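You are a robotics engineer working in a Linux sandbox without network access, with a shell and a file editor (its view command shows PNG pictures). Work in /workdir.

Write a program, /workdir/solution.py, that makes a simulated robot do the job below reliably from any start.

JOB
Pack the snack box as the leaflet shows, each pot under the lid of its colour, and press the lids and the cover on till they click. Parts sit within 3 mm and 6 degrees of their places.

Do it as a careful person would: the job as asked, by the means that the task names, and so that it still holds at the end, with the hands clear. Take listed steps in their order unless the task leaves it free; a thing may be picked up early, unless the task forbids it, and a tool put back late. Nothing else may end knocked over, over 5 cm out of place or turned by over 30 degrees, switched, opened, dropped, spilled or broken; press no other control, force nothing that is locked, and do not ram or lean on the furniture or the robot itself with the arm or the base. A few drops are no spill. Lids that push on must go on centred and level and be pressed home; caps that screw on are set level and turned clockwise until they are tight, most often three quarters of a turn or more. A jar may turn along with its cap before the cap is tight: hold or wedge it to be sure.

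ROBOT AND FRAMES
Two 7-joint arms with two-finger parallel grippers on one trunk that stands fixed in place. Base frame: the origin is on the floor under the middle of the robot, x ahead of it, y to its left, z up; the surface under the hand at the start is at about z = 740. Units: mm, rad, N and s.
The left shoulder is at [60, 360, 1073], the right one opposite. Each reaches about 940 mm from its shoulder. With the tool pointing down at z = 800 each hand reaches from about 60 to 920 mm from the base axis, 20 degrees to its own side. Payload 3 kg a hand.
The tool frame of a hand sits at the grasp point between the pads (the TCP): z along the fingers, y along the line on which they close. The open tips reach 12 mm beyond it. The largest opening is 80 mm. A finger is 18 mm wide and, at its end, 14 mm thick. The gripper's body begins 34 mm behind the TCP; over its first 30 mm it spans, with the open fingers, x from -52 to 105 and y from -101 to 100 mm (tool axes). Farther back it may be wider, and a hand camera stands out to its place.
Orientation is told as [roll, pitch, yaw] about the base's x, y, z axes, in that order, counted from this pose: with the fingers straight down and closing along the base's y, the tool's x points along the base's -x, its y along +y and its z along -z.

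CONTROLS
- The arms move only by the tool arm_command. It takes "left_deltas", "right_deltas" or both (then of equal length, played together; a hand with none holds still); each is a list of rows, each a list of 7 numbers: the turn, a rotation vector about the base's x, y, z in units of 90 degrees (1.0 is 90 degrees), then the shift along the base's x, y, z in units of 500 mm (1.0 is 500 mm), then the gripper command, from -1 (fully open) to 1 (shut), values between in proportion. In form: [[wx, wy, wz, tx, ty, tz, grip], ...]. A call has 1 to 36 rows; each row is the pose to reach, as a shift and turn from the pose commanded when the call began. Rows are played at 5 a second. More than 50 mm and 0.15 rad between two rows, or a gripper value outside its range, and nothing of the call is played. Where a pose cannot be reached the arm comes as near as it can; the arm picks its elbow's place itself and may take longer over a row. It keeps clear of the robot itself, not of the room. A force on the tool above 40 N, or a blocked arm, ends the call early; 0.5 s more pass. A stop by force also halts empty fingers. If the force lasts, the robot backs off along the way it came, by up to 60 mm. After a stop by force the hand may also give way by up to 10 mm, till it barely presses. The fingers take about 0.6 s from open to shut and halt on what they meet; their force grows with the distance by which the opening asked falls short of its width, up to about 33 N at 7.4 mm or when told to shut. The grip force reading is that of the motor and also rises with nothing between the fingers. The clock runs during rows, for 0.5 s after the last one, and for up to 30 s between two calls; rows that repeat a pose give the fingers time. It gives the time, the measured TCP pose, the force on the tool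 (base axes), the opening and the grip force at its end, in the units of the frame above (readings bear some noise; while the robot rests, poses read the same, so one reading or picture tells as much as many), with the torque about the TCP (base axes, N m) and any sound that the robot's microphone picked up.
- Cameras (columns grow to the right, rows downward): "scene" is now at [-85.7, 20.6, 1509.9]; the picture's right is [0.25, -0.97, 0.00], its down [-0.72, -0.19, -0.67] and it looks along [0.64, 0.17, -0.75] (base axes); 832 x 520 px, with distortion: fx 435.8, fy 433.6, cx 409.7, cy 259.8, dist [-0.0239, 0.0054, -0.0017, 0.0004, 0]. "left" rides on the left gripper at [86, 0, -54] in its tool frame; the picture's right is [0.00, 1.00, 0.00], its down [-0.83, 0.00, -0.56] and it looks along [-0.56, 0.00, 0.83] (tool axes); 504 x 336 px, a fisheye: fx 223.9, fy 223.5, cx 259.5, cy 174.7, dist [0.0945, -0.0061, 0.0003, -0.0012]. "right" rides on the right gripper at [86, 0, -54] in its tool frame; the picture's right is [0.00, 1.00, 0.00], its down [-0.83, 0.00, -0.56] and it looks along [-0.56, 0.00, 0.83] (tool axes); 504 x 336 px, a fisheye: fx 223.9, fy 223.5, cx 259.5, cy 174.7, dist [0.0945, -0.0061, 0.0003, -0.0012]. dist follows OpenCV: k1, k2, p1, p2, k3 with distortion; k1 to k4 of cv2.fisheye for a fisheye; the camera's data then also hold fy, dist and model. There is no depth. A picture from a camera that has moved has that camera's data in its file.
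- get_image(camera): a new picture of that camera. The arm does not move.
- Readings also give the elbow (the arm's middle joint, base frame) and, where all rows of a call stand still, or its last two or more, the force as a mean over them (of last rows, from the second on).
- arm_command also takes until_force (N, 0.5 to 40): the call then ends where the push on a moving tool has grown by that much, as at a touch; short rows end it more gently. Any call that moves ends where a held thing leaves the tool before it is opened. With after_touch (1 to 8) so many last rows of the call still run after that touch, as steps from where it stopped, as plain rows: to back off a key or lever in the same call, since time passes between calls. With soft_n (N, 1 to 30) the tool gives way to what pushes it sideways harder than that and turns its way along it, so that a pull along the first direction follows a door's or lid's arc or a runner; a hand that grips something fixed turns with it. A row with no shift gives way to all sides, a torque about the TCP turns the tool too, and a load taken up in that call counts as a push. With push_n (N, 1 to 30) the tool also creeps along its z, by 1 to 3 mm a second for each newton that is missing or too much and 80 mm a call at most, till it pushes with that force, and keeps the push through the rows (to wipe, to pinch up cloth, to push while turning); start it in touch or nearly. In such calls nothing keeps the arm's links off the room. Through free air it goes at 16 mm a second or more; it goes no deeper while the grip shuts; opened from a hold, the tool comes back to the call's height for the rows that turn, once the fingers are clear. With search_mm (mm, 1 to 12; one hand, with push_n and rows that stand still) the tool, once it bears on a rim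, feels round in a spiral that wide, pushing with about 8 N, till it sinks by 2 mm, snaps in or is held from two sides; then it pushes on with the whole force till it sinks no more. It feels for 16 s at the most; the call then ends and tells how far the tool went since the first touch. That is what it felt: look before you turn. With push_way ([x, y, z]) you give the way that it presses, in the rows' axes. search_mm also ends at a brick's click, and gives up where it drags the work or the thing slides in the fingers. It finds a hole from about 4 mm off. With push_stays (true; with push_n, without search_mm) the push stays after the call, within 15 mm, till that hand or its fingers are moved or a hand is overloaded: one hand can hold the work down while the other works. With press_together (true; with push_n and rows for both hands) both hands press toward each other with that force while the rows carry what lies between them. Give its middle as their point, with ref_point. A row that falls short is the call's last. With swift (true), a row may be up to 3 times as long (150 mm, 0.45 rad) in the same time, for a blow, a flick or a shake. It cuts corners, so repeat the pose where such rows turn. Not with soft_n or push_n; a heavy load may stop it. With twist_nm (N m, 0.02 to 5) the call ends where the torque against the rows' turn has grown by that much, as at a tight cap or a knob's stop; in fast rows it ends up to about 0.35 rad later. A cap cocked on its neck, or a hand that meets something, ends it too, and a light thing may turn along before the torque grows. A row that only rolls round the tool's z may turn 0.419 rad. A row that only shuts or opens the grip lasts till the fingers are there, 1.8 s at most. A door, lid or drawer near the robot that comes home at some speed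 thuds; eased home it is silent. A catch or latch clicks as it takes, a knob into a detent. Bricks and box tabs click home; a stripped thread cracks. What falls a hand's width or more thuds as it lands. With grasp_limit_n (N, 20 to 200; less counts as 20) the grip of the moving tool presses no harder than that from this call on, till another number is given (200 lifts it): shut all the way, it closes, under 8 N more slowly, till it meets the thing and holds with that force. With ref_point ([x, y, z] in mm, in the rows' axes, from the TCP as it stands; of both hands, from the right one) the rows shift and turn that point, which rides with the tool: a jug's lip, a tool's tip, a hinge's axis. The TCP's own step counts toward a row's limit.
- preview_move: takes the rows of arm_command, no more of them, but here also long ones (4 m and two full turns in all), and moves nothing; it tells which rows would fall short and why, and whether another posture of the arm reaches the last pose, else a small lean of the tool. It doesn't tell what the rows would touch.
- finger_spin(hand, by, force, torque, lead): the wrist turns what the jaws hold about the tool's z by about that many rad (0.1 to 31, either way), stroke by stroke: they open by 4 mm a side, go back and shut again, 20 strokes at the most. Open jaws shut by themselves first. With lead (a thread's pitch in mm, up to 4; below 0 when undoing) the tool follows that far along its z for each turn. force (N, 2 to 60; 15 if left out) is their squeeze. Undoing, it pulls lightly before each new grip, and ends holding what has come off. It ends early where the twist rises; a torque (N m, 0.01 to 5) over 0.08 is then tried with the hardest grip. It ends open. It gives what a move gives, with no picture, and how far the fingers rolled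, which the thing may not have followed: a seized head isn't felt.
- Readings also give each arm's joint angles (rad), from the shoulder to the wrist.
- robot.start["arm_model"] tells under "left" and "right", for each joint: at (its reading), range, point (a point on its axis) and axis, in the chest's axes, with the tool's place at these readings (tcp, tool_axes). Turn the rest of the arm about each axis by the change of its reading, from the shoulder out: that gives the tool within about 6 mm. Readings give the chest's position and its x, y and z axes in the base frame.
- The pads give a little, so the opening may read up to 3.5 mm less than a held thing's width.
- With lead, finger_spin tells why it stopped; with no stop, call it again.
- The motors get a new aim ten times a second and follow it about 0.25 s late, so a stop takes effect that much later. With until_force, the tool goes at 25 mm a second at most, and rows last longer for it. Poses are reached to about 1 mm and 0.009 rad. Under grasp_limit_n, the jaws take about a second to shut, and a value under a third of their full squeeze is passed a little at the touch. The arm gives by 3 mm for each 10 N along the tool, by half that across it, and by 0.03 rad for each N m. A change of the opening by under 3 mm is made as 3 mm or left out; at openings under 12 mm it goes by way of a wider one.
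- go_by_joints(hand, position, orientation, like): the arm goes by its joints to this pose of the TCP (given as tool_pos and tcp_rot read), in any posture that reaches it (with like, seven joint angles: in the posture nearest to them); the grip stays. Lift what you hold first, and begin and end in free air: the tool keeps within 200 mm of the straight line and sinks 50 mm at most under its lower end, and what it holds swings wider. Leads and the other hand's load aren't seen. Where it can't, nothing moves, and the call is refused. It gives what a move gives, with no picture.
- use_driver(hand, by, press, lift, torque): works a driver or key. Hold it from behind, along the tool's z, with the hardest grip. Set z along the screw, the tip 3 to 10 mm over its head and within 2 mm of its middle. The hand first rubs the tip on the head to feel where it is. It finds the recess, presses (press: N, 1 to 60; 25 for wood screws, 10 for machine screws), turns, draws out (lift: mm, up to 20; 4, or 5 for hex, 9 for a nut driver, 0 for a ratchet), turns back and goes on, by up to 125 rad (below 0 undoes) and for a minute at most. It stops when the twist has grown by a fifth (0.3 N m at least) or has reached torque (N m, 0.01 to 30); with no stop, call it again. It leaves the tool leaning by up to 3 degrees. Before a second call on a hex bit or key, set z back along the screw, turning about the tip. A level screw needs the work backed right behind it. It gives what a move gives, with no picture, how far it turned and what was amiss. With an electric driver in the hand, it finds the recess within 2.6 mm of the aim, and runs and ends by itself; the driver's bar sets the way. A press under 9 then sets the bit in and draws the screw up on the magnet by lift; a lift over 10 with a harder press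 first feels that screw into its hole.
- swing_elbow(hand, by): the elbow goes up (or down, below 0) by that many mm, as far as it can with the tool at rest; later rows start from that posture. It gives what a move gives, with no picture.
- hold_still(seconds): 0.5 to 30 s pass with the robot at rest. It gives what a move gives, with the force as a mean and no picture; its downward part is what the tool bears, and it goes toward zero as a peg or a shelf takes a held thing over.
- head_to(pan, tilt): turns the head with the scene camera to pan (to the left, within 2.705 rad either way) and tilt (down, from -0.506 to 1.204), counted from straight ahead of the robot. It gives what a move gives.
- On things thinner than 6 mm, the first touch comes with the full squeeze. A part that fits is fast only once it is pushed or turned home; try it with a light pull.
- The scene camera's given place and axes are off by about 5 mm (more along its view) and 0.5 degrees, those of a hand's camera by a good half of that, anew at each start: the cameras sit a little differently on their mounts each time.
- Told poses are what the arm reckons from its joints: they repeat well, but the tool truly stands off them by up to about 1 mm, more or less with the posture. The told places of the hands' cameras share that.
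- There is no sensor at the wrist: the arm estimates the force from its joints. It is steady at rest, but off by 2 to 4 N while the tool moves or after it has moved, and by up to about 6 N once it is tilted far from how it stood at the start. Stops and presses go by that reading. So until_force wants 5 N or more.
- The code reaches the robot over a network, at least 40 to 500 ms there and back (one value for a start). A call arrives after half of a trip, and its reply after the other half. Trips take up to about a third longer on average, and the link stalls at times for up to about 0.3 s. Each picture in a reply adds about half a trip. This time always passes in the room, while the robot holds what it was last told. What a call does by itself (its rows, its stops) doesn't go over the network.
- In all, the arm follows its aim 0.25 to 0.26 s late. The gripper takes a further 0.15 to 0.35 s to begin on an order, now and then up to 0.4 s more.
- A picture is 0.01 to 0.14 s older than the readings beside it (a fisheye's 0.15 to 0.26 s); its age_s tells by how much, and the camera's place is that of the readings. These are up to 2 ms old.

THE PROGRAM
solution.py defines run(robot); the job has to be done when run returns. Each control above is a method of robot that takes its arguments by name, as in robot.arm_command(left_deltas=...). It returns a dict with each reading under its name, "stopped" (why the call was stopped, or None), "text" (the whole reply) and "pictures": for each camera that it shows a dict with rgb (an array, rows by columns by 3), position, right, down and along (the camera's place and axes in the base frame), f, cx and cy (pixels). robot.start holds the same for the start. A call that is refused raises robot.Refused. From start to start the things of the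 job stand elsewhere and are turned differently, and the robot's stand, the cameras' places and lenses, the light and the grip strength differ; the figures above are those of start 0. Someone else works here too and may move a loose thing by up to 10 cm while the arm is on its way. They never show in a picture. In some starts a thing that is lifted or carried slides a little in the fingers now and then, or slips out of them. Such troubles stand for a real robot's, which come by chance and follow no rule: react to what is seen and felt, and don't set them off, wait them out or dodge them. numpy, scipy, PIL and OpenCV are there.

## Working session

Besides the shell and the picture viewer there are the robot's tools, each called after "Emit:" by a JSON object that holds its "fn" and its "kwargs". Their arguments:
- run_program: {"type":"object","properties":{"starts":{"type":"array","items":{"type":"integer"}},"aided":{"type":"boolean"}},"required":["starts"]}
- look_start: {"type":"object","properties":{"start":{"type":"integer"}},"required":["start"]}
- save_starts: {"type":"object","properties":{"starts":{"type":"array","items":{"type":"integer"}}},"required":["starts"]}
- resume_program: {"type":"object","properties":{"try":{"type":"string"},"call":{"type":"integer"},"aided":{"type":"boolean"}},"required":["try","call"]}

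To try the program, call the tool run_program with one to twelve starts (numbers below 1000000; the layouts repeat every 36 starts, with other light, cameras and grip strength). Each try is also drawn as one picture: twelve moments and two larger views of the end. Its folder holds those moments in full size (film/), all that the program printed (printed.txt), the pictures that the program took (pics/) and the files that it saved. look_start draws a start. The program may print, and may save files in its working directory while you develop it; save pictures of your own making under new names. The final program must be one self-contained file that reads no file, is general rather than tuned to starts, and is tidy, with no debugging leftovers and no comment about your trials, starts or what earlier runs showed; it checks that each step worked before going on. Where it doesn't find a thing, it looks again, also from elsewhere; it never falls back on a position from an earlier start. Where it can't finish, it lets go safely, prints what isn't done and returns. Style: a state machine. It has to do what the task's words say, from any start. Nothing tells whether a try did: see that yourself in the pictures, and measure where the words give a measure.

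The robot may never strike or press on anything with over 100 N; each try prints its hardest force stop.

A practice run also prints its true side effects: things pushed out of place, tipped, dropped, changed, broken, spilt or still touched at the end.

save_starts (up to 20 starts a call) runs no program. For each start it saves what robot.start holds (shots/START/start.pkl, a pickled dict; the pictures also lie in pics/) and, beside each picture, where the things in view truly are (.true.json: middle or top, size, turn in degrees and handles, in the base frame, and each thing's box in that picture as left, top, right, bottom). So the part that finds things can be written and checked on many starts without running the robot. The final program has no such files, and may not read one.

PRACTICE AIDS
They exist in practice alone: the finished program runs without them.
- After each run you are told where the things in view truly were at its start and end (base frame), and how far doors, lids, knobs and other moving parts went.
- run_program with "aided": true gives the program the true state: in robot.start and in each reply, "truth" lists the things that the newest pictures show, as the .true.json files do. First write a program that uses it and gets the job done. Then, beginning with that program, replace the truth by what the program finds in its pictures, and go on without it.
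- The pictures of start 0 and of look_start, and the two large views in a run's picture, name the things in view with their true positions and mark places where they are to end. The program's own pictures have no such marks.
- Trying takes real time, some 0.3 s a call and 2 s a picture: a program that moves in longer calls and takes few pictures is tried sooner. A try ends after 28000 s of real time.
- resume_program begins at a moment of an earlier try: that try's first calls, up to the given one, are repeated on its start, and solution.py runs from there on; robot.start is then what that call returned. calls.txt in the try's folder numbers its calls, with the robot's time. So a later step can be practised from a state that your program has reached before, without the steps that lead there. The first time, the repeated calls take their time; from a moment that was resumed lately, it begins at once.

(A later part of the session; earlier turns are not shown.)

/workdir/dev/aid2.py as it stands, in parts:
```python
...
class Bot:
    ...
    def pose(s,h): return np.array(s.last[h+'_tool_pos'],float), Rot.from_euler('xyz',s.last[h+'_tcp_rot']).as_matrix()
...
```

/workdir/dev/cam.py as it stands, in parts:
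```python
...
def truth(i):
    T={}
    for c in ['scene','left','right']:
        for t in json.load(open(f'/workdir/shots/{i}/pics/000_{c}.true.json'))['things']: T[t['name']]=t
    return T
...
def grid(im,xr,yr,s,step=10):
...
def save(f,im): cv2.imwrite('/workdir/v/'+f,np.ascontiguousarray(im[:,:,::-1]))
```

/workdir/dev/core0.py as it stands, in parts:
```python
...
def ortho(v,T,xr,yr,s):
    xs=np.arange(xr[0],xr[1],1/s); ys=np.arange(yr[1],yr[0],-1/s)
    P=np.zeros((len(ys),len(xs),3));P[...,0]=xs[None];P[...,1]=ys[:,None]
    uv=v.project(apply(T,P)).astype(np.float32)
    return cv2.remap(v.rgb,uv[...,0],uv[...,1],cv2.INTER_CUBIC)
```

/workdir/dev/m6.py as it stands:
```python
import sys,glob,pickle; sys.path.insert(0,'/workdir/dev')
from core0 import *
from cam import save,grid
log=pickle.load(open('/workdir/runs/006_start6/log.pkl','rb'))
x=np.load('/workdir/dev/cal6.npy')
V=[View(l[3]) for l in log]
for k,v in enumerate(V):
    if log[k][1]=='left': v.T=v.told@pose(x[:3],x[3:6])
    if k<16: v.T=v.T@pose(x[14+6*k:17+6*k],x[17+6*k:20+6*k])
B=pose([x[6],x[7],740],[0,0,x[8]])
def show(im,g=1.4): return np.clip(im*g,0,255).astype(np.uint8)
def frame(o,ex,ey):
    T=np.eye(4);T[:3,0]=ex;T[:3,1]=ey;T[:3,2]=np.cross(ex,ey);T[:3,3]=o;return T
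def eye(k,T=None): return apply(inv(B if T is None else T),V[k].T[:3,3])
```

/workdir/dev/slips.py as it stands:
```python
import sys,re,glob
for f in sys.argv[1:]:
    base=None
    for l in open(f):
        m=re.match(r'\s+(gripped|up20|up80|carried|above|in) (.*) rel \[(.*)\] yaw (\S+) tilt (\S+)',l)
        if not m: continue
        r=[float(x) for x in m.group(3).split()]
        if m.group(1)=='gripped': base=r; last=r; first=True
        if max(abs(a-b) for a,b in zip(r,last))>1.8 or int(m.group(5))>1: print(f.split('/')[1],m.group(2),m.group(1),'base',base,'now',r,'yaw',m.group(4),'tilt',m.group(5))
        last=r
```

Emit:
{"fn": "run_program", "kwargs": {"starts": [1,4,7,9,12,14,18,19,20,22,26,29], "aided": true}}

```text
start 1: the program ran to its end; ended at 338 s after 208 calls; force stops 0; side effects: none; picture: runs/009_start1/film.png
truly, at the start (base frame, mm): teal snack box middle [479.0, 86.0, 757.0], turned 137.0 degrees; white divider middle [714.0, 49.0, 759.0], turned -89.0 degrees; yellow divider middle [758.0, 49.0, 759.0], turned -89.0 degrees; ice pack middle [765.0, 202.0, 763.0], turned 159.0 degrees; green toddler spoon middle [856.0, 352.0, 746.0], turned 141.0 degrees; orange toddler fork middle [660.0, 107.0, 746.0], turned 169.0 degrees; red snack pot middle [475.0, -131.0, 762.0], turned 172.0 degrees; green snack pot middle [477.0, -387.0, 762.0], turned 28.0 degrees; yellow snack pot middle [617.0, -141.0, 762.0], turned 70.0 degrees; purple snack pot middle [713.0, -89.0, 762.0], turned -62.0 degrees; red pot lid middle [581.0, -284.0, 745.0], turned -34.0 degrees; green pot lid middle [792.0, -416.0, 745.0], turned 146.0 degrees; yellow pot lid middle [675.0, -381.0, 745.0], turned -142.0 degrees; purple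 pot lid middle [717.0, -231.0, 745.0], turned 45.0 degrees; snack box cover middle [456.0, 420.0, 776.0], turned -4.0 degrees; small drainer middle [736.0, 49.0, 746.0], turned -89.0 degrees
truly, at the end (base frame, mm): teal snack box middle [481.0, 86.0, 757.0], turned 137.0 degrees; white divider middle [521.0, 49.0, 774.0], turned -44.0 degrees; yellow divider middle [522.0, 49.0, 774.0], turned 45.0 degrees; ice pack middle [459.0, 107.0, 767.0], turned 137.0 degrees; green toddler spoon middle [856.0, 352.0, 746.0], turned 141.0 degrees; orange toddler fork middle [411.0, 151.0, 774.0], turned 137.0 degrees; red snack pot middle [524.0, 4.0, 766.0], turned 173.0 degrees; green snack pot middle [473.0, 51.0, 766.0], turned 128.0 degrees; yellow snack pot middle [567.0, 50.0, 766.0], turned 163.0 degrees; purple snack pot middle [521.0, 97.0, 766.0], turned -70.0 degrees; red pot lid middle [524.0, 4.0, 786.0], turned -33.0 degrees; green pot lid middle [473.0, 51.0, 786.0], turned -115.0 degrees; yellow pot lid middle [621.0, -307.0, 745.0], turned -142.0 degrees; purple pot lid middle [521.0, 97.0, 786.0], turned 40.0 degrees; snack box cover middle [482.0, 86.0, 796.0], turned -43.0 degrees; small drainer middle [736.0, 49.0, 746.0], turned -89.0 degrees
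real 294.48228645324707

start 4: the program crashed; ended at 97 s after 57 calls; force stops 0; side effects: none; picture: runs/009_start4/film.png
truly, at the start (base frame, mm): teal snack box middle [594.0, 146.0, 757.0], turned -91.0 degrees; white divider middle [708.0, 141.0, 759.0], turned -85.0 degrees; yellow divider middle [751.0, 145.0, 759.0], turned -85.0 degrees; ice pack middle [754.0, 259.0, 763.0], turned 76.0 degrees; green toddler spoon middle [690.0, 544.0, 746.0], turned -153.0 degrees; orange toddler fork middle [865.0, 475.0, 746.0], turned 136.0 degrees; red snack pot middle [447.0, 193.0, 762.0], turned -129.0 degrees; green snack pot middle [600.0, -215.0, 762.0], turned 10.0 degrees; yellow snack pot middle [657.0, -131.0, 762.0], turned -29.0 degrees; purple snack pot middle [786.0, -139.0, 762.0], turned 121.0 degrees; red pot lid middle [469.0, 26.0, 745.0], turned 40.0 degrees; green pot lid middle [811.0, -283.0, 745.0], turned -145.0 degrees; yellow pot lid middle [751.0, 15.0, 745.0], turned 46.0 degrees; purple pot lid middle [537.0, -326.0, 745.0], turned 39.0 degrees; snack box cover middle [542.0, 394.0, 776.0], turned -4.0 degrees; small drainer middle [730.0, 143.0, 746.0], turned -85.0 degrees
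truly, at the end (base frame, mm): teal snack box middle [594.0, 144.0, 757.0], turned -91.0 degrees; white divider middle [594.0, 193.0, 759.0], turned 89.0 degrees; yellow divider middle [595.0, 193.0, 759.0], turned -1.0 degrees; ice pack middle [594.0, 113.0, 767.0], turned 89.0 degrees; green toddler spoon middle [684.0, 523.0, 746.0], turned -168.0 degrees; orange toddler fork middle [865.0, 475.0, 746.0], turned 136.0 degrees; red snack pot middle [447.0, 193.0, 762.0], turned -129.0 degrees; green snack pot middle [600.0, -215.0, 762.0], turned 10.0 degrees; yellow snack pot middle [657.0, -131.0, 762.0], turned -29.0 degrees; purple snack pot middle [786.0, -139.0, 762.0], turned 121.0 degrees; red pot lid middle [469.0, 26.0, 745.0], turned 40.0 degrees; green pot lid middle [811.0, -283.0, 745.0], turned -145.0 degrees; yellow pot lid middle [751.0, 15.0, 745.0], turned 46.0 degrees; purple pot lid middle [537.0, -326.0, 745.0], turned 39.0 degrees; snack box cover middle [542.0, 394.0, 776.0], turned -4.0 degrees; small drainer middle [729.0, 143.0, 746.0], turned -85.0 degrees
Traceback (most recent call last):
  File "solution.py", line 85, in run
    b.move(h,p2+[0,0,up],y2,step=15,hold=2); b.pic(h); b.rel(h,n,'above')
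    ~~~~~~^^^^^^^^^^^^^^^^^^^^^^^^^^^^^^^^^
  File "solution.py", line 29, in move
    L=s.last=s.r.arm_command(**{h+'_deltas':[[float(x) for x in r] for r in rows]},**kw); s.yaw[h]=yaw; s.upd(L)
             ~~~~~~~~~~~~~~~^^^^^^^^^^^^^^^^^^^^^^^^^^^^^^^^^^^^^^^^^^^^^^^^^^^^^^^^^^^^
Refused: row 1 steps farther than a row can; nothing moved

start 7: the program ran to its end; ended at 357 s after 192 calls; force stops 0; side effects: none; picture: runs/009_start7/film.png
truly, at the start (base frame, mm): teal snack box middle [503.0, 134.0, 757.0], turned -159.0 degrees; white divider middle [714.0, 153.0, 759.0], turned -85.0 degrees; yellow divider middle [758.0, 157.0, 759.0], turned -85.0 degrees; ice pack middle [676.0, 344.0, 763.0], turned -152.0 degrees; green toddler spoon middle [697.0, 540.0, 746.0], turned 117.0 degrees; orange toddler fork middle [784.0, 414.0, 746.0], turned 125.0 degrees; red snack pot middle [590.0, -135.0, 762.0], turned -73.0 degrees; green snack pot middle [675.0, -130.0, 762.0], turned -3.0 degrees; yellow snack pot middle [409.0, -31.0, 762.0], turned -45.0 degrees; purple snack pot middle [822.0, -251.0, 762.0], turned 75.0 degrees; red pot lid middle [829.0, -129.0, 745.0], turned 164.0 degrees; green pot lid middle [783.0, -23.0, 745.0], turned 114.0 degrees; yellow pot lid middle [619.0, -39.0, 745.0], turned -46.0 degrees; purple pot lid middle [493.0, -149.0, 745.0], turned 80.0 degrees; snack box cover middle [440.0, 395.0, 776.0], turned 51.0 degrees; small drainer middle [736.0, 155.0, 746.0], turned -85.0 degrees
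truly, at the end (base frame, mm): teal snack box middle [509.0, 134.0, 757.0], turned -159.0 degrees; yellow divider middle [555.0, 152.0, 759.0], turned -69.0 degrees; ice pack middle [481.0, 123.0, 767.0], turned -159.0 degrees; green toddler spoon middle [450.0, 111.0, 774.0], turned -159.0 degrees; orange toddler fork middle [419.0, 99.0, 774.0], turned -159.0 degrees; red snack pot middle [598.0, 134.0, 766.0], turned -7.0 degrees; green snack pot middle [536.0, 111.0, 766.0], turned -20.0 degrees; yellow snack pot middle [578.0, 193.0, 766.0], turned -69.0 degrees; purple snack pot middle [516.0, 168.0, 766.0], turned 134.0 degrees; red pot lid middle [829.0, -129.0, 745.0], turned 164.0 degrees; green pot lid middle [783.0, -23.0, 745.0], turned 114.0 degrees; yellow pot lid middle [578.0, 193.0, 786.0], turned -70.0 degrees; purple pot lid middle [516.0, 168.0, 786.0], turned 138.0 degrees; snack box cover middle [509.0, 134.0, 795.0], turned 21.0 degrees; small drainer middle [736.0, 155.0, 746.0], turned -85.0 degrees
real 279.3844337463379

start 9: the program ran to its end; ended at 361 s after 214 calls; force stops 0; side effects: none; picture: runs/009_start9/film.png
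truly, at the start (base frame, mm): teal snack box middle [495.0, 262.0, 757.0], turned 116.0 degrees; white divider middle [693.0, 129.0, 759.0], turned -97.0 degrees; yellow divider middle [737.0, 124.0, 759.0], turned -97.0 degrees; ice pack middle [734.0, 334.0, 763.0], turned -69.0 degrees; green toddler spoon middle [881.0, 438.0, 746.0], turned -16.0 degrees; orange toddler fork middle [788.0, 546.0, 746.0], turned 6.0 degrees; red snack pot middle [575.0, -28.0, 762.0], turned 101.0 degrees; green snack pot middle [451.0, 19.0, 762.0], turned 175.0 degrees; yellow snack pot middle [580.0, 71.0, 762.0], turned -92.0 degrees; purple snack pot middle [561.0, -308.0, 762.0], turned -102.0 degrees; red pot lid middle [794.0, -275.0, 745.0], turned -63.0 degrees; green pot lid middle [692.0, -227.0, 745.0], turned 78.0 degrees; yellow pot lid middle [734.0, -31.0, 745.0], turned -126.0 degrees; purple pot lid middle [553.0, -119.0, 745.0], turned -86.0 degrees; snack box cover middle [598.0, 562.0, 776.0], turned -173.0 degrees; small drainer middle [715.0, 126.0, 746.0], turned -97.0 degrees
truly, at the end (base frame, mm): teal snack box middle [498.0, 263.0, 757.0], turned 116.0 degrees; white divider middle [519.0, 219.0, 759.0], turned 116.0 degrees; yellow divider middle [519.0, 219.0, 759.0], turned -154.0 degrees; ice pack middle [483.0, 290.0, 767.0], turned -64.0 degrees; green toddler spoon middle [881.0, 438.0, 746.0], turned -16.0 degrees; orange toddler fork middle [457.0, 349.0, 774.0], turned 116.0 degrees; red snack pot middle [508.0, 178.0, 766.0], turned 82.0 degrees; green snack pot middle [478.0, 237.0, 766.0], turned -108.0 degrees; yellow snack pot middle [564.0, 203.0, 766.0], turned -20.0 degrees; purple snack pot middle [535.0, 263.0, 766.0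], turned -127.0 degrees; red pot lid middle [508.0, 178.0, 786.0], turned -82.0 degrees; green pot lid middle [478.0, 237.0, 786.0], turned 155.0 degrees; yellow pot lid middle [564.0, 203.0, 786.0], turned -54.0 degrees; purple pot lid middle [536.0, 263.0, 788.0], turned -112.0 degrees; snack box cover middle [498.0, 263.0, 795.0], turned 116.0 degrees; small drainer middle [715.0, 126.0, 746.0], turned -97.0 degrees
real 305.4988009929657

start 12: the program ran to its end; ended at 328 s after 187 calls; force stops 0; side effects: none; picture: runs/009_start12/film.png
truly, at the start (base frame, mm): teal snack box middle [512.0, 128.0, 757.0], turned 108.0 degrees; white divider middle [663.0, 24.0, 759.0], turned -102.0 degrees; yellow divider middle [706.0, 15.0, 759.0], turned -102.0 degrees; ice pack middle [747.0, 235.0, 763.0], turned -2.0 degrees; green toddler spoon middle [635.0, 448.0, 746.0], turned -24.0 degrees; orange toddler fork middle [824.0, 463.0, 746.0], turned 25.0 degrees; red snack pot middle [492.0, -56.0, 762.0], turned 103.0 degrees; green snack pot middle [753.0, -201.0, 762.0], turned 69.0 degrees; yellow snack pot middle [456.0, -144.0, 762.0], turned -141.0 degrees; purple snack pot middle [398.0, -253.0, 762.0], turned 120.0 degrees; red pot lid middle [706.0, -312.0, 745.0], turned -8.0 degrees; green pot lid middle [683.0, -116.0, 745.0], turned 2.0 degrees; yellow pot lid middle [885.0, -175.0, 745.0], turned 60.0 degrees; purple pot lid middle [561.0, -240.0, 745.0], turned 79.0 degrees; snack box cover middle [482.0, 425.0, 776.0], turned 75.0 degrees; small drainer middle [684.0, 20.0, 746.0], turned -102.0 degrees
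truly, at the end (base frame, mm): teal snack box middle [514.0, 129.0, 757.0], turned 108.0 degrees; white divider middle [530.0, 82.0, 759.0], turned 108.0 degrees; yellow divider middle [530.0, 82.0, 759.0], turned -162.0 degrees; ice pack middle [505.0, 158.0, 767.0], turned -72.0 degrees; green toddler spoon middle [495.0, 190.0, 774.0], turned 108.0 degrees; orange toddler fork middle [484.0, 220.0, 774.0], turned 108.0 degrees; red snack pot middle [510.0, 43.0, 766.0], turned 74.0 degrees; green snack pot middle [752.0, -143.0, 766.0], turned 12.0 degrees; yellow snack pot middle [568.0, 61.0, 766.0], turned -78.0 degrees; purple snack pot middle [548.0, 124.0, 766.0], turned 89.0 degrees; red pot lid middle [510.0, 43.0, 786.0], turned -35.0 degrees; green pot lid middle [683.0, -116.0, 745.0], turned 2.0 degrees; yellow pot lid middle [885.0, -175.0, 745.0], turned 60.0 degrees; purple pot lid middle [548.0, 124.0, 786.0], turned 45.0 degrees; snack box cover middle [514.0, 129.0, 795.0], turned -72.0 degrees; small drainer middle [685.0, 20.0, 746.0], turned -102.0 degrees
real 268.65654468536377

start 14: the program ran to its end; ended at 393 s after 207 calls; force stops 0; side effects: none; picture: runs/009_start14/film.png
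truly, at the start (base frame, mm): teal snack box middle [468.0, -35.0, 757.0], turned -170.0 degrees; white divider middle [652.0, -125.0, 759.0], turned -68.0 degrees; yellow divider middle [693.0, -109.0, 759.0], turned -68.0 degrees; ice pack middle [735.0, 108.0, 763.0], turned 80.0 degrees; green toddler spoon middle [826.0, 223.0, 746.0], turned -12.0 degrees; orange toddler fork middle [791.0, 365.0, 746.0], turned -178.0 degrees; red snack pot middle [562.0, -187.0, 762.0], turned 70.0 degrees; green snack pot middle [689.0, 17.0, 762.0], turned 119.0 degrees; yellow snack pot middle [784.0, -43.0, 762.0], turned -153.0 degrees; purple snack pot middle [719.0, -474.0, 762.0], turned -136.0 degrees; red pot lid middle [812.0, -141.0, 745.0], turned -99.0 degrees; green pot lid middle [716.0, -267.0, 745.0], turned 85.0 degrees; yellow pot lid middle [828.0, -390.0, 745.0], turned -65.0 degrees; purple pot lid middle [699.0, -350.0, 745.0], turned 173.0 degrees; snack box cover middle [522.0, 160.0, 776.0], turned 12.0 degrees
truly, at the end (base frame, mm): teal snack box middle [473.0, -34.0, 757.0], turned -170.0 degrees; white divider middle [521.0, -25.0, 759.0], turned 10.0 degrees; yellow divider middle [522.0, -26.0, 759.0], turned 100.0 degrees; ice pack middle [442.0, -38.0, 767.0], turned 10.0 degrees; green toddler spoon middle [411.0, -44.0, 774.0], turned -170.0 degrees; orange toddler fork middle [379.0, -51.0, 774.0], turned -170.0 degrees; red snack pot middle [494.0, -150.0, 762.0], turned 74.0 degrees; green snack pot middle [496.0, -60.0, 766.0], turned 92.0 degrees; yellow snack pot middle [549.0, 10.0, 766.0], turned 172.0 degrees; purple snack pot middle [486.0, 3.0, 766.0], turned -96.0 degrees; red pot lid middle [812.0, -141.0, 745.0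], turned -99.0 degrees; green pot lid middle [496.0, -60.0, 786.0], turned 52.0 degrees; yellow pot lid middle [549.0, 10.0, 786.0], turned -99.0 degrees; purple pot lid middle [486.0, 3.0, 786.0], turned -139.0 degrees; snack box cover middle [473.0, -34.0, 795.0], turned 10.0 degrees; small drainer middle [673.0, -117.0, 746.0], turned -68.0 degrees
real 317.34377694129944

start 18: the program ran to its end; ended at 265 s after 169 calls; force stops 0; side effects: none; picture: runs/009_start18/film.png
truly, at the start (base frame, mm): teal snack box middle [607.0, 204.0, 757.0], turned -94.0 degrees; white divider middle [739.0, 201.0, 759.0], turned -84.0 degrees; yellow divider middle [783.0, 205.0, 759.0], turned -84.0 degrees; ice pack middle [802.0, 484.0, 763.0], turned -111.0 degrees; green toddler spoon middle [764.0, 348.0, 746.0], turned -67.0 degrees; orange toddler fork middle [734.0, 609.0, 746.0], turned 33.0 degrees; red snack pot middle [513.0, -4.0, 762.0], turned -105.0 degrees; green snack pot middle [458.0, 80.0, 762.0], turned 112.0 degrees; yellow snack pot middle [463.0, 206.0, 762.0], turned -67.0 degrees; purple snack pot middle [696.0, 10.0, 762.0], turned -127.0 degrees; red pot lid middle [697.0, -139.0, 745.0], turned 13.0 degrees; green pot lid middle [787.0, 39.0, 745.0], turned -116.0 degrees; yellow pot lid middle [790.0, -178.0, 745.0], turned 12.0 degrees; purple pot lid middle [428.0, -118.0, 745.0], turned 27.0 degrees; snack box cover middle [494.0, 459.0, 776.0], turned -16.0 degrees
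truly, at the end (base frame, mm): teal snack box middle [608.0, 206.0, 757.0], turned -94.0 degrees; white divider middle [612.0, 255.0, 759.0], turned 86.0 degrees; yellow divider middle [602.0, 262.0, 776.0], turned 29.0 degrees; ice pack middle [606.0, 174.0, 768.0], turned -94.0 degrees; green toddler spoon middle [603.0, 142.0, 774.0], turned -94.0 degrees; orange toddler fork middle [603.0, 109.0, 774.0], turned -94.0 degrees; red snack pot middle [645.0, 286.0, 766.0], turned -155.0 degrees; green snack pot middle [639.0, 235.0, 767.0], turned 157.0 degrees; yellow snack pot middle [579.0, 296.0, 767.0], turned -21.0 degrees; purple snack pot middle [575.0, 218.0, 775.0], turned 180.0 degrees; red pot lid middle [697.0, -139.0, 745.0], turned 13.0 degrees; green pot lid middle [787.0, 39.0, 745.0], turned -116.0 degrees; yellow pot lid middle [790.0, -178.0, 745.0], turned 12.0 degrees; purple pot lid middle [480.0, 239.0, 745.0], turned 147.0 degrees; snack box cover middle [609.0, 204.0, 802.0], turned 86.0 degrees; small drainer middle [761.0, 203.0, 746.0], turned -84.0 degrees
real 237.88865876197815

start 19: the program ran to its end; ended at 419 s after 215 calls; force stops 0; side effects: none; picture: runs/009_start19/film.png
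truly, at the start (base frame, mm): teal snack box middle [534.0, 47.0, 757.0], turned 124.0 degrees; white divider middle [743.0, 20.0, 759.0], turned -78.0 degrees; yellow divider middle [786.0, 30.0, 759.0], turned -78.0 degrees; ice pack middle [743.0, 195.0, 763.0], turned 109.0 degrees; green toddler spoon middle [652.0, 327.0, 746.0], turned -3.0 degrees; orange toddler fork middle [862.0, 434.0, 746.0], turned -63.0 degrees; red snack pot middle [429.0, -237.0, 762.0], turned 71.0 degrees; green snack pot middle [456.0, -151.0, 762.0], turned 71.0 degrees; yellow snack pot middle [615.0, -244.0, 762.0], turned 131.0 degrees; purple snack pot middle [717.0, -201.0, 762.0], turned -27.0 degrees; red pot lid middle [629.0, -430.0, 745.0], turned 132.0 degrees; green pot lid middle [726.0, -111.0, 745.0], turned 106.0 degrees; yellow pot lid middle [591.0, -147.0, 745.0], turned 34.0 degrees; purple pot lid middle [623.0, -334.0, 745.0], turned 1.0 degrees; snack box cover middle [462.0, 376.0, 776.0], turned -57.0 degrees; small drainer middle [764.0, 25.0, 746.0], turned -78.0 degrees
truly, at the end (base frame, mm): teal snack box middle [539.0, 47.0, 757.0], turned 124.0 degrees; white divider middle [566.0, 6.0, 759.0], turned -56.0 degrees; yellow divider middle [786.0, 30.0, 759.0], turned -78.0 degrees; ice pack middle [521.0, 71.0, 767.0], turned 124.0 degrees; green toddler spoon middle [502.0, 100.0, 774.0], turned 124.0 degrees; orange toddler fork middle [485.0, 126.0, 774.0], turned 124.0 degrees; red snack pot middle [561.0, -39.0, 766.0], turned 60.0 degrees; green snack pot middle [522.0, 15.0, 766.0], turned 154.0 degrees; yellow snack pot middle [613.0, -5.0, 766.0], turned -150.0 degrees; purple snack pot middle [574.0, 52.0, 766.0], turned -45.0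 degrees; red pot lid middle [561.0, -39.0, 786.0], turned 120.0 degrees; green pot lid middle [522.0, 15.0, 786.0], turned -171.0 degrees; yellow pot lid middle [613.0, -5.0, 786.0], turned 113.0 degrees; purple pot lid middle [574.0, 52.0, 786.0], turned -17.0 degrees; snack box cover middle [539.0, 47.0, 795.0], turned -56.0 degrees; small drainer middle [764.0, 25.0, 746.0], turned -78.0 degrees
real 346.7006242275238

start 20: the program ran to its end; ended at 405 s after 211 calls; force stops 0; side effects: none; picture: runs/009_start20/film.png
truly, at the start (base frame, mm): teal snack box middle [511.0, 184.0, 757.0], turned 170.0 degrees; white divider middle [685.0, 203.0, 759.0], turned -72.0 degrees; yellow divider middle [727.0, 217.0, 759.0], turned -72.0 degrees; ice pack middle [702.0, 365.0, 763.0], turned 5.0 degrees; green toddler spoon middle [705.0, 567.0, 746.0], turned 10.0 degrees; orange toddler fork middle [806.0, 534.0, 746.0], turned -129.0 degrees; red snack pot middle [429.0, 15.0, 762.0], turned 34.0 degrees; green snack pot middle [468.0, -113.0, 762.0], turned -1.0 degrees; yellow snack pot middle [546.0, -4.0, 762.0], turned -9.0 degrees; purple snack pot middle [622.0, -243.0, 762.0], turned -178.0 degrees; red pot lid middle [855.0, -221.0, 745.0], turned -100.0 degrees; green pot lid middle [762.0, 63.0, 745.0], turned 174.0 degrees; yellow pot lid middle [672.0, -73.0, 745.0], turned 74.0 degrees; purple pot lid middle [737.0, -169.0, 745.0], turned 74.0 degrees; snack box cover middle [528.0, 488.0, 776.0], turned -19.0 degrees; small drainer middle [706.0, 210.0, 746.0], turned -72.0 degrees
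truly, at the end (base frame, mm): teal snack box middle [516.0, 184.0, 757.0], turned 170.0 degrees; white divider middle [564.0, 176.0, 759.0], turned -10.0 degrees; yellow divider middle [564.0, 176.0, 759.0], turned 80.0 degrees; ice pack middle [485.0, 191.0, 767.0], turned 170.0 degrees; green toddler spoon middle [454.0, 196.0, 774.0], turned 170.0 degrees; orange toddler fork middle [421.0, 201.0, 774.0], turned 170.0 degrees; red snack pot middle [592.0, 140.0, 766.0], turned 69.0 degrees; green snack pot middle [529.0, 150.0, 766.0], turned -51.0 degrees; yellow snack pot middle [605.0, 201.0, 766.0], turned -65.0 degrees; purple snack pot middle [536.0, 216.0, 766.0], turned -149.0 degrees; red pot lid middle [855.0, -221.0, 745.0], turned -100.0 degrees; green pot lid middle [529.0, 150.0, 786.0], turned 124.0 degrees; yellow pot lid middle [605.0, 201.0, 786.0], turned 21.0 degrees; purple pot lid middle [536.0, 216.0, 786.0], turned 102.0 degrees; snack box cover middle [516.0, 184.0, 795.0], turned -10.0 degrees; small drainer middle [706.0, 210.0, 746.0], turned -72.0 degrees
real 322.26021432876587

start 22: the program ran to its end; ended at 416 s after 196 calls; force stops 0; side effects: none; picture: runs/009_start22/film.png
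truly, at the start (base frame, mm): teal snack box middle [448.0, 168.0, 757.0], turned 81.0 degrees; white divider middle [631.0, 270.0, 759.0], turned -76.0 degrees; yellow divider middle [674.0, 280.0, 759.0], turned -76.0 degrees; ice pack middle [702.0, 416.0, 763.0], turned 175.0 degrees; green toddler spoon middle [811.0, 419.0, 746.0], turned 1.0 degrees; orange toddler fork middle [769.0, 555.0, 746.0], turned -141.0 degrees; red snack pot middle [519.0, -25.0, 762.0], turned -4.0 degrees; green snack pot middle [522.0, -158.0, 762.0], turned 29.0 degrees; yellow snack pot middle [611.0, -31.0, 762.0], turned 92.0 degrees; purple snack pot middle [839.0, -186.0, 762.0], turned 110.0 degrees; red pot lid middle [754.0, 97.0, 745.0], turned 160.0 degrees; green pot lid middle [628.0, 77.0, 745.0], turned -139.0 degrees; yellow pot lid middle [743.0, -76.0, 745.0], turned -5.0 degrees; purple pot lid middle [579.0, -262.0, 745.0], turned -116.0 degrees; snack box cover middle [483.0, 483.0, 776.0], turned 94.0 degrees; small drainer middle [652.0, 275.0, 746.0], turned -76.0 degrees
truly, at the end (base frame, mm): teal snack box middle [451.0, 165.0, 757.0], turned 81.0 degrees; white divider middle [443.0, 116.0, 759.0], turned -99.0 degrees; yellow divider middle [443.0, 116.0, 759.0], turned -9.0 degrees; ice pack middle [457.0, 195.0, 767.0], turned 81.0 degrees; green toddler spoon middle [462.0, 227.0, 774.0], turned 81.0 degrees; orange toddler fork middle [467.0, 260.0, 774.0], turned 81.0 degrees; red snack pot middle [409.0, 89.0, 766.0], turned -59.0 degrees; green snack pot middle [417.0, 150.0, 766.0], turned 76.0 degrees; yellow snack pot middle [471.0, 80.0, 766.0], turned 128.0 degrees; purple snack pot middle [839.0, -186.0, 762.0], turned 110.0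 degrees; red pot lid middle [409.0, 89.0, 786.0], turned 107.0 degrees; green pot lid middle [418.0, 150.0, 788.0], turned -96.0 degrees; yellow pot lid middle [471.0, 80.0, 786.0], turned 32.0 degrees; purple pot lid middle [579.0, -262.0, 745.0], turned -116.0 degrees; snack box cover middle [451.0, 165.0, 795.0], turned -99.0 degrees; small drainer middle [652.0, 275.0, 746.0], turned -76.0 degrees
real 328.5827202796936

start 26: the program ran to its end; ended at 293 s after 171 calls; force stops 0; side effects: none; picture: runs/009_start26/film.png
truly, at the start (base frame, mm): teal snack box middle [591.0, 67.0, 757.0], turned -94.0 degrees; white divider middle [734.0, -2.0, 759.0], turned -67.0 degrees; yellow divider middle [774.0, 15.0, 759.0], turned -67.0 degrees; ice pack middle [748.0, 174.0, 763.0], turned -121.0 degrees; green toddler spoon middle [885.0, 361.0, 746.0], turned -136.0 degrees; orange toddler fork middle [762.0, 428.0, 746.0], turned 83.0 degrees; red snack pot middle [859.0, -281.0, 762.0], turned -113.0 degrees; green snack pot middle [648.0, -245.0, 762.0], turned 161.0 degrees; yellow snack pot middle [468.0, -121.0, 762.0], turned -114.0 degrees; purple snack pot middle [467.0, -9.0, 762.0], turned 1.0 degrees; red pot lid middle [485.0, -437.0, 745.0], turned -75.0 degrees; green pot lid middle [671.0, -156.0, 745.0], turned -100.0 degrees; yellow pot lid middle [765.0, -248.0, 745.0], turned 11.0 degrees; purple pot lid middle [530.0, -257.0, 745.0], turned 32.0 degrees; snack box cover middle [558.0, 377.0, 776.0], turned 57.0 degrees; small drainer middle [754.0, 7.0, 746.0], turned -67.0 degrees
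truly, at the end (base frame, mm): teal snack box middle [594.0, 66.0, 757.0], turned -94.0 degrees; white divider middle [597.0, 115.0, 759.0], turned -94.0 degrees; yellow divider middle [775.0, 15.0, 759.0], turned -67.0 degrees; ice pack middle [592.0, 35.0, 767.0], turned -94.0 degrees; green toddler spoon middle [885.0, 361.0, 746.0], turned -136.0 degrees; orange toddler fork middle [586.0, -30.0, 774.0], turned -94.0 degrees; red snack pot middle [859.0, -281.0, 762.0], turned -113.0 degrees; green snack pot middle [627.0, 82.0, 766.0], turned -151.0 degrees; yellow snack pot middle [570.0, 152.0, 766.0], turned -74.0 degrees; purple snack pot middle [566.0, 85.0, 766.0], turned -55.0 degrees; red pot lid middle [485.0, -437.0, 745.0], turned -75.0 degrees; green pot lid middle [627.0, 82.0, 786.0], turned -52.0 degrees; yellow pot lid middle [570.0, 152.0, 786.0], turned 52.0 degrees; purple pot lid middle [566.0, 85.0, 786.0], turned -24.0 degrees; snack box cover middle [594.0, 66.0, 795.0], turned -94.0 degrees; small drainer middle [754.0, 7.0, 746.0], turned -67.0 degrees
real 249.05926036834717

start 29: the program ran to its end; ended at 438 s after 232 calls; force stops 0; side effects: none; picture: runs/009_start29/film.png
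truly, at the start (base frame, mm): teal snack box middle [603.0, 48.0, 757.0], turned -90.0 degrees; white divider middle [729.0, 6.0, 759.0], turned -92.0 degrees; yellow divider middle [773.0, 5.0, 759.0], turned -92.0 degrees; ice pack middle [724.0, 244.0, 763.0], turned 4.0 degrees; green toddler spoon middle [801.0, 216.0, 746.0], turned -176.0 degrees; orange toddler fork middle [834.0, 390.0, 746.0], turned -30.0 degrees; red snack pot middle [470.0, -88.0, 762.0], turned -2.0 degrees; green snack pot middle [440.0, -379.0, 762.0], turned 172.0 degrees; yellow snack pot middle [766.0, -129.0, 762.0], turned -96.0 degrees; purple snack pot middle [755.0, -251.0, 762.0], turned -5.0 degrees; red pot lid middle [547.0, -358.0, 745.0], turned -61.0 degrees; green pot lid middle [658.0, -136.0, 745.0], turned 55.0 degrees; yellow pot lid middle [573.0, -125.0, 745.0], turned -94.0 degrees; purple pot lid middle [547.0, -243.0, 745.0], turned -78.0 degrees; snack box cover middle [619.0, 356.0, 776.0], turned 91.0 degrees; small drainer middle [751.0, 6.0, 746.0], turned -92.0 degrees
truly, at the end (base frame, mm): teal snack box middle [606.0, 48.0, 757.0], turned -90.0 degrees; white divider middle [606.0, 97.0, 759.0], turned -90.0 degrees; yellow divider middle [606.0, 96.0, 759.0], turned 180.0 degrees; ice pack middle [605.0, 17.0, 767.0], turned 90.0 degrees; green toddler spoon middle [606.0, -16.0, 774.0], turned -90.0 degrees; orange toddler fork middle [606.0, -49.0, 774.0], turned -90.0 degrees; red snack pot middle [639.0, 130.0, 766.0], turned -47.0 degrees; green snack pot middle [640.0, 65.0, 766.0], turned -136.0 degrees; yellow snack pot middle [576.0, 128.0, 766.0], turned -51.0 degrees; purple snack pot middle [576.0, 64.0, 766.0], turned -58.0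 degrees; red pot lid middle [639.0, 130.0, 786.0], turned -106.0 degrees; green pot lid middle [640.0, 65.0, 786.0], turned 106.0 degrees; yellow pot lid middle [576.0, 128.0, 786.0], turned -49.0 degrees; purple pot lid middle [576.0, 64.0, 786.0], turned -130.0 degrees; snack box cover middle [606.0, 48.0, 795.0], turned 90.0 degrees; small drainer middle [751.0, 6.0, 746.0], turned -92.0 degrees
real 356.75414991378784
```

```bash
cd /workdir; python3 dev/slips.py runs/009*/log.txt | grep -v " in base" | cut -c5-170; grep -H "left the tool\|MOVED" runs/009*/log.txt | cut -c10-120
```

```text
start1 yellow pot lid up20 base [-54.2, 73.8, -8.2] now [-53.4, 73.7, -29.3] yaw -142 tilt 0
start1 yellow pot lid up80 base [-54.2, 73.8, -8.2] now [-54.0, 73.8, -90.1] yaw -142 tilt 0
start1 yellow pot lid carried base [-54.2, 73.8, -8.2] now [-360.6, -43.9, -88.9] yaw 126 tilt 0
start1 yellow pot lid above base [-54.2, 73.8, -8.2] now [-359.1, -43.2, -65.1] yaw 126 tilt 0
start12 red snack pot carried base [-0.4, 0.6, -25.2] now [-0.7, 1.2, -28.4] yaw 102 tilt 0
start12 green snack pot up80 base [-0.4, 1.1, -25.3] now [-1.1, 57.6, -90.5] yaw 12 tilt 86
start12 green snack pot carried base [-0.4, 1.1, -25.3] now [-139.3, -332.4, -102.1] yaw -58 tilt 86
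start12 green snack pot above base [-0.4, 1.1, -25.3] now [-141.2, -331.4, -59.2] yaw -58 tilt 86
start12 purple snack pot up80 base [-0.0, 0.4, -24.4] now [-0.5, 0.6, -28.0] yaw 123 tilt 0
start12 snack box cover carried base [-0.0, -0.3, -35.0] now [-0.1, 0.2, -41.7] yaw 0 tilt 0
start14 red snack pot up20 base [-68.3, 37.4, -25.6] now [-67.7, 37.2, -45.2] yaw 74 tilt 0
start14 red snack pot up80 base [-68.3, 37.4, -25.6] now [-67.7, 36.3, -104.5] yaw 74 tilt 0
start14 red snack pot carried base [-68.3, 37.4, -25.6] now [-116.3, -4.8, -105.4] yaw 19 tilt 0
start14 red snack pot above base [-68.3, 37.4, -25.6] now [-117.9, -4.6, -62.7] yaw 19 tilt 0
start18 purple snack pot above base [-0.1, -0.1, -25.3] now [-0.6, -0.6, -28.5] yaw -125 tilt 0
start19 yellow pot lid up20 base [-0.9, -0.2, -11.1] now [-1.4, 0.1, -10.6] yaw 34 tilt 2
start26 orange toddler fork carried base [15.6, -0.5, -8.8] now [15.3, 1.4, -8.4] yaw -90 tilt 0
start29 ice pack gripped base [-0.1, -1.0, -29.9] now [-0.1, -1.0, -29.9] yaw 90 tilt 3
start29 ice pack up20 base [-0.1, -1.0, -29.9] now [-0.3, -0.7, -30.2] yaw 90 tilt 4
start29 ice pack up80 base [-0.1, -1.0, -29.9] now [-0.6, -0.9, -29.5] yaw 90 tilt 3
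start29 ice pack carried base [-0.1, -1.0, -29.9] now [-0.7, -1.6, -29.3] yaw 89 tilt 3
start29 ice pack above base [-0.1, -1.0, -29.9] now [-0.9, -1.4, -29.8] yaw 90 tilt 3
start4 green toddler spoon carried base [15.6, -0.3, -8.4] now [-28.5, 46.9, -89.1] yaw -167 tilt 0
start12/log.txt:   lift right t 168.5 [ 753. -201.  867.] -> [752.3, -200.6, 856.5] F [0.1, -0.3, 0.3] w 0.0 7.
start4/log.txt:   carry left t 96.4 [576.9  80.3 834.5] -> [664.3, 471.8, 835.1] F [-0.7, -0.4, 1.5] w 0.0 29.2
```

```bash
cd /workdir; head -28 runs/009_start1/log.txt | grep -v "up20\|up80\|lift\|carr" | cut -c1-220; echo; sed -n 15,29p runs/009_start18/log.txt | grep -v "up20\|up80\|lift\|carr"| cut -c1-220; echo; grep -A3 "^ice pack" runs/009_start29/log.txt | cut -c1-250; grep -h "touch\|push[123]0" runs/009_start{20,9}/log.txt | cut -c1-150 | sed 's/stop None//' | head -34
```

```text
white divider left
   grip left t 13.6 None -> [713.7, 48.8, 771.3] F [0.1, 0.0, 0.6] w 3.5 31.1 stop None {}
    gripped white divider rel [ -0.1   0.3 -12.3] yaw 0 tilt 0
    above white divider rel [  0.4  -0.  -12.5] yaw 0 tilt 1
   insert left t 22.3 [514.8  52.6 769. ] -> [513.7, 53.2, 782.3] F [0.1, 0.2, -0.3] w 3.5 30.9 stop stopped in row 9 (left hand): the force on the tool changed by as much as was asked; the commanded pose now lies on the
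    in white divider rel [  1.6   0.  -12.3] yaw 0 tilt 9
   open left t 24.2 None -> [514.8, 52.2, 782.4] F [-0.7, 1.0, -0.5] w 11.5 0.1 stop None {}
   away left t 25.6 [514.8  52.2 812.4] -> [514.8, 52.1, 812.3] F [0.1, 0.4, -2.7] w 11.5 0.1 stop None {}
   up left t 27.2 [514.8  52.1 900. ] -> [514.3, 52.0, 899.8] F [-0.2, 1.1, -1.0] w 11.5 0.1 stop None {}
  RESULT white divider [-49.5   0.3   3. ] yaw -180 tilt 10 box [480.  85. 740.] 137.0
yellow divider left
   grip left t 34.3 None -> [759.1, 32.8, 770.8] F [-0.3, 0.9, 1.0] w 3.4 30.9 stop None {}
    gripped yellow divider rel [-16.2   0.2 -11.8] yaw 0 tilt 0
    above yellow divider rel [-16.4  -0.7 -11.6] yaw 0 tilt 1
   insert left t 44.8 [526.7  63.3 769. ] -> [526.8, 63.6, 796.7] F [-0.9, 1.1, 1.5] w 3.4 30.5 stop stopped in row 4 (left hand): the force on the tool changed by as much as was asked; the commanded pose now lies on the
    in yellow divider rel [-16.6  -0.7 -11.7] yaw 0 tilt 1
   open left t 46.5 None -> [526.8, 63.6, 796.6] F [-0.4, 0.6, 0.4] w 12.3 0.0 stop None {}
   away left t 47.9 [526.8  63.6 826.6] -> [526.8, 64.0, 826.7] F [-0.7, 0.5, -1.8] w 12.3 0.0 stop None {}

  RESULT white divider [-48.1  -0.4   4. ] yaw -180 tilt 0 box [607. 204. 740.] -94.0
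yellow divider left
   grip left t 40.2 None -> [784.4, 189.1, 770.7] F [0.4, 2.3, -2.2] w 3.4 33.7 stop None {}
    gripped yellow divider rel [-16.1  -0.7 -11.7] yaw 0 tilt 0
    above yellow divider rel [-17.3  -0.5 -11.5] yaw 0 tilt 0
   insert left t 49.0 [626.4 251.8 769. ] -> [626.5, 252.3, 800.5] F [0.1, 1.3, -0.7] w 3.4 33.1 stop stopped in row 4 (left hand): the force on the tool changed by as much as was asked; the commanded pose now lies on th
    in yellow divider rel [-16.5  -0.6 -11.6] yaw 0 tilt 1
   open left t 51.0 None -> [626.4, 252.2, 800.5] F [0.0, 1.2, -1.1] w 12.3 0.1 stop None {}
   away left t 52.6 [626.4 252.2 830.5] -> [626.5, 252.1, 829.6] F [-0.4, -0.9, -0.9] w 12.3 0.0 stop None {}
   up left t 54.0 [626.5 252.1 900. ] -> [626.6, 252.1, 900.2] F [0.3, 1.2, -2.2] w 12.3 0.1 stop None {}

ice pack left
   grip left t 77.6 None -> [726.7, 244.0, 792.9] F [-1.4, 1.4, 19.0] w 21.7 40.0 stop None {}
    gripped ice pack rel [ -0.1  -1.  -29.9] yaw 90 tilt 3
    up20 ice pack rel [ -0.3  -0.7 -30.2] yaw 90 tilt 4
   touch left t 283.0 [525. 151. 798.] -> [525.1, 150.7, 804.8] F [-0.5, 1.2, 2.5] w 0.0 28.7 stop stopped in row 7 (left hand): the force on the tool
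   push10 left t 285.4 None -> [525.5, 150.7, 804.5] F [-0.5, 1.0, 10.4] w 0.0 28.9  {}
   push20 left t 287.8 None -> [526.0, 150.4, 803.1] F [-2.9, 1.5, 19.5] w 0.0 29.1  {'heard': 'snap'}
   push30 left t 290.1 None -> [527.0, 149.9, 802.8] F [-4.3, 2.1, 30.8] w 0.0 28.9  {}
   touch left t 318.1 [601. 201. 798.] -> [601.4, 201.1, 804.6] F [-1.8, 1.0, 3.2] w 0.0 28.6 stop stopped in row 7 (left hand): the force on the tool
   push10 left t 320.5 None -> [601.8, 201.0, 804.3] F [-3.0, 0.7, 8.5] w 0.0 28.9  {}
   push20 left t 322.8 None -> [602.5, 200.8, 802.9] F [-5.8, 1.4, 20.7] w 0.0 29.3  {'heard': 'snap'}
   push30 left t 325.2 None -> [603.5, 200.3, 802.7] F [-6.5, 2.6, 29.0] w 0.0 29.0  {}
   touch right t 359.1 [536. 212. 798.] -> [536.8, 211.9, 805.1] F [-1.6, -0.9, 1.5] w 0.0 26.5 stop stopped in row 7 (right hand): the force on the t
   push10 right t 361.4 None -> [536.7, 212.4, 804.7] F [-2.2, -1.0, 10.4] w 0.0 26.9  {}
   push20 right t 363.8 None -> [536.9, 212.6, 803.4] F [-4.0, -6.2, 20.4] w 0.0 27.4  {'heard': 'snap'}
   push30 right t 366.2 None -> [537.3, 212.8, 803.3] F [-5.1, -7.4, 29.9] w 0.0 26.8  {}
   push10 left t 394.3 None -> [515.4, 184.1, 831.5] F [-2.9, 0.0, 8.9] w 17.8 36.6  {}
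   push20 left t 396.6 None -> [515.7, 184.1, 831.3] F [-5.8, 1.3, 18.7] w 17.8 36.3  {}
   push30 left t 399.1 None -> [515.5, 183.8, 830.1] F [-10.0, 2.9, 27.9] w 17.8 37.2  {'heard': 'snap'}
   touch right t 218.5 [504. 175. 798.] -> [504.5, 175.6, 804.9] F [1.0, -1.1, -1.0] w 0.0 27.3 stop stopped in row 7 (right hand): the force on the t
   push10 right t 220.7 None -> [505.0, 176.0, 804.3] F [-0.2, -3.3, 10.0] w 0.0 27.9  {}
   push20 right t 222.9 None -> [505.7, 176.8, 803.1] F [-1.9, -5.4, 20.6] w 0.0 27.6  {'heard': 'snap'}
   push30 right t 225.1 None -> [506.5, 178.0, 803.0] F [-2.5, -5.7, 29.1] w 0.0 27.9  {}
   touch right t 252.0 [476. 235. 798.] -> [477.0, 234.6, 804.9] F [1.3, 0.5, 0.1] w 0.0 27.8 stop stopped in row 7 (right hand): the force on the too
   push10 right t 254.1 None -> [476.9, 235.5, 804.6] F [1.0, -1.4, 9.7] w 0.0 28.2  {}
   push20 right t 256.3 None -> [477.5, 236.1, 803.1] F [-1.2, -3.4, 18.8] w 0.0 28.2  {'heard': 'snap'}
   push30 right t 258.5 None -> [478.4, 237.3, 803.1] F [-2.6, -5.1, 30.3] w 0.0 27.7  {}
   touch left t 291.4 [561. 204. 798.] -> [561.1, 204.0, 805.1] F [-0.8, 0.6, 4.0] w 0.0 28.0 stop stopped in row 8 (left hand): the force on the tool
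   push10 left t 293.6 None -> [561.5, 203.9, 804.8] F [-2.3, 1.0, 10.2] w 0.0 27.6  {}
   push20 left t 295.8 None -> [562.3, 204.1, 804.5] F [-3.1, 0.7, 18.7] w 0.0 28.2  {}
   push30 left t 297.9 None -> [562.9, 203.9, 803.2] F [-5.0, 1.5, 29.3] w 0.0 28.0  {'heard': 'snap'}
   touch left t 324.0 [533. 263. 798.] -> [532.8, 263.0, 805.1] F [-1.9, 0.1, 2.6] w 0.0 27.5 stop stopped in row 7 (left hand): the force on the tool
   push10 left t 326.2 None -> [533.6, 262.8, 804.8] F [-3.2, 0.3, 8.9] w 0.0 28.3  {}
   push20 left t 328.4 None -> [534.3, 262.8, 804.7] F [-3.6, -0.3, 19.5] w 0.0 28.1  {}
   push30 left t 330.6 None -> [535.4, 262.6, 804.4] F [-6.0, 0.7, 31.0] w 0.0 28.1  {}
   push10 left t 350.8 None -> [498.2, 262.0, 831.3] F [-1.3, 2.3, 8.6] w 17.6 36.0  {}
   push20 left t 353.0 None -> [497.9, 262.3, 830.3] F [-5.5, 4.1, 17.4] w 17.6 36.5  {'heard': 'snap'}
   push30 left t 355.2 None -> [498.2, 262.3, 830.2] F [-6.0, 3.5, 29.0] w 17.6 35.9  {}
```

```bash
cd /workdir; grep -A22 "^purple pot lid" runs/009_start9/log.txt | grep -v "up20\|up80\|lift\|carr\|grip\|away\|open" | cut -c1-175; grep "RESULT purple snack" runs/009_start9/log.txt; grep -A22 "^green pot lid" runs/009_start22/log.txt | grep -v "up20\|up80\|lift\|carr\|grip\|away\|open" | cut -c1-175;  grep "RESULT green snack" runs/009_start22/log.txt; for s in runs/00[789]*/log.txt; do echo -n "$s "; grep "push.*snap" $s | awk '{printf "%s ",$1}'; echo; done | sed 's/push//g;s/runs.//;s/.log.txt//' | paste - - -
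cd dev; cat > t.py <<'E'
from m6 import *
import pickle
D=pose([0,0,0]); from cam import truth
T=truth(6); ims=[]
for k in (20,21):
  for n in ('white divider','yellow divider'):
    t=T[n]; a=np.radians(t['yaw']); F=frame(t['centre'][:2]+[744],[np.cos(a),np.sin(a),0],[0,0,1])
    ims.append(grid(show(ortho(V[k],F,(-70,70),(-4,36),11),1.15),(-70,70),(-4,36),11))
save('a.png',np.vstack([ims[0],ims[1],ims[3]])[:,:])
E
python3 t.py
```

```text
purple pot lid left
    above purple pot lid rel [-0.3  0.  -8.4] yaw -86 tilt 1
   insert left t 316.4 [533. 263. 793.] -> [533.4, 262.8, 795.8] F [0.9, 0.5, 4.1] w 54.4 36.3 stop stopped in row 5 (left hand): the force on the tool changed by as much as w
    in purple pot lid rel [-0.4  0.  -7.8] yaw -86 tilt 0
    {'name': 'purple pot lid', 'centre': [533.0, 263.0, 788.0], 'size': [56.0, 56.0, 10.0], 'yaw': -112.0, 'tilt': 0, 'foot_top_z': [782.0, 793.0]}
   touch left t 324.0 [533. 263. 798.] -> [532.8, 263.0, 805.1] F [-1.9, 0.1, 2.6] w 0.0 27.5 stop stopped in row 7 (left hand): the force on the tool changed by as much as wa
   push10 left t 326.2 None -> [533.6, 262.8, 804.8] F [-3.2, 0.3, 8.9] w 0.0 28.3 stop None {}
    [782.0, 793.0]
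   push20 left t 328.4 None -> [534.3, 262.8, 804.7] F [-3.6, -0.3, 19.5] w 0.0 28.1 stop None {}
    [782.0, 793.0]
   push30 left t 330.6 None -> [535.4, 262.6, 804.4] F [-6.0, 0.7, 31.0] w 0.0 28.1 stop None {}
    [782.0, 793.0]
   up left t 332.2 [535.4 262.6 900. ] -> [532.7, 263.1, 887.4] F [0.7, 0.5, 1.1] w 0.0 28.0 stop None {}
  RESULT purple pot lid [-16.7 -34.2  42. ] yaw 132 tilt 0 box [497. 263. 740.] 116.00000000000001
  RESULT purple snack pot [-15.8 -32.4   4. ] yaw 116 tilt 0 box [496. 262. 740.] 116.00000000000001
green pot lid left
    above green pot lid rel [ 0.  -0.7 -8.7] yaw -139 tilt 0
   insert left t 306.5 [414. 151. 793.] -> [414.3, 151.3, 797.0] F [0.2, 0.2, 0.4] w 54.6 29.0 stop stopped in row 5 (left hand): the force on the tool changed by as much as w
    in green pot lid rel [ 0.3 -0.7 -9. ] yaw -139 tilt 0
    {'name': 'green pot lid', 'centre': [415.0, 151.0, 788.0], 'size': [56.0, 56.0, 10.0], 'yaw': -96.0, 'tilt': 0, 'foot_top_z': [782.0, 793.0]}
   touch left t 315.9 [414. 151. 798.] -> [414.2, 150.9, 804.7] F [-0.7, -0.8, -0.1] w 0.0 21.3 stop stopped in row 8 (left hand): the force on the tool changed by as much as 
   push10 left t 318.6 None -> [415.0, 150.5, 804.4] F [-3.3, 0.8, 11.8] w 0.0 21.4 stop None {}
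    [782.0, 793.0]
   push20 left t 321.3 None -> [415.4, 150.1, 804.3] F [-2.0, 1.0, 19.3] w 0.0 21.7 stop None {}
    [782.0, 793.0]
   push30 left t 323.9 None -> [416.2, 149.5, 804.1] F [-2.3, 1.4, 31.1] w 0.0 21.6 stop None {}
    [782.0, 793.0]
   up left t 326.0 [416.2 149.5 900. ] -> [414.1, 150.5, 887.3] F [0.6, 1.1, -1.6] w 0.0 21.3 stop None {}
  RESULT green pot lid [-19.   30.4  42. ] yaw -177 tilt 0 box [449. 164. 740.] 81.0
  RESULT green snack pot [-18.2  31.5   4. ] yaw -5 tilt 0 box [448. 165. 740.] 81.0
008_start10 20 20 20 20 	008_start15 20 10 20 20 20 	008_start16 20 20 10 20 20 
008_start2 30 20 20 20 	008_start6 20 30 20 20 20 	008_start8 20 20 20 
009_start1 20 20 20 	009_start12 20 20 20 	009_start14 30 20 20 20 
009_start18 	009_start19 30 30 20 30 20 	009_start20 20 20 20 30 
009_start22 20 20 20 	009_start26 20 20 30 30 	009_start29 30 20 20 20 20 
009_start4 	009_start7 30 20 30 	009_start9 20 20 30 20 
```

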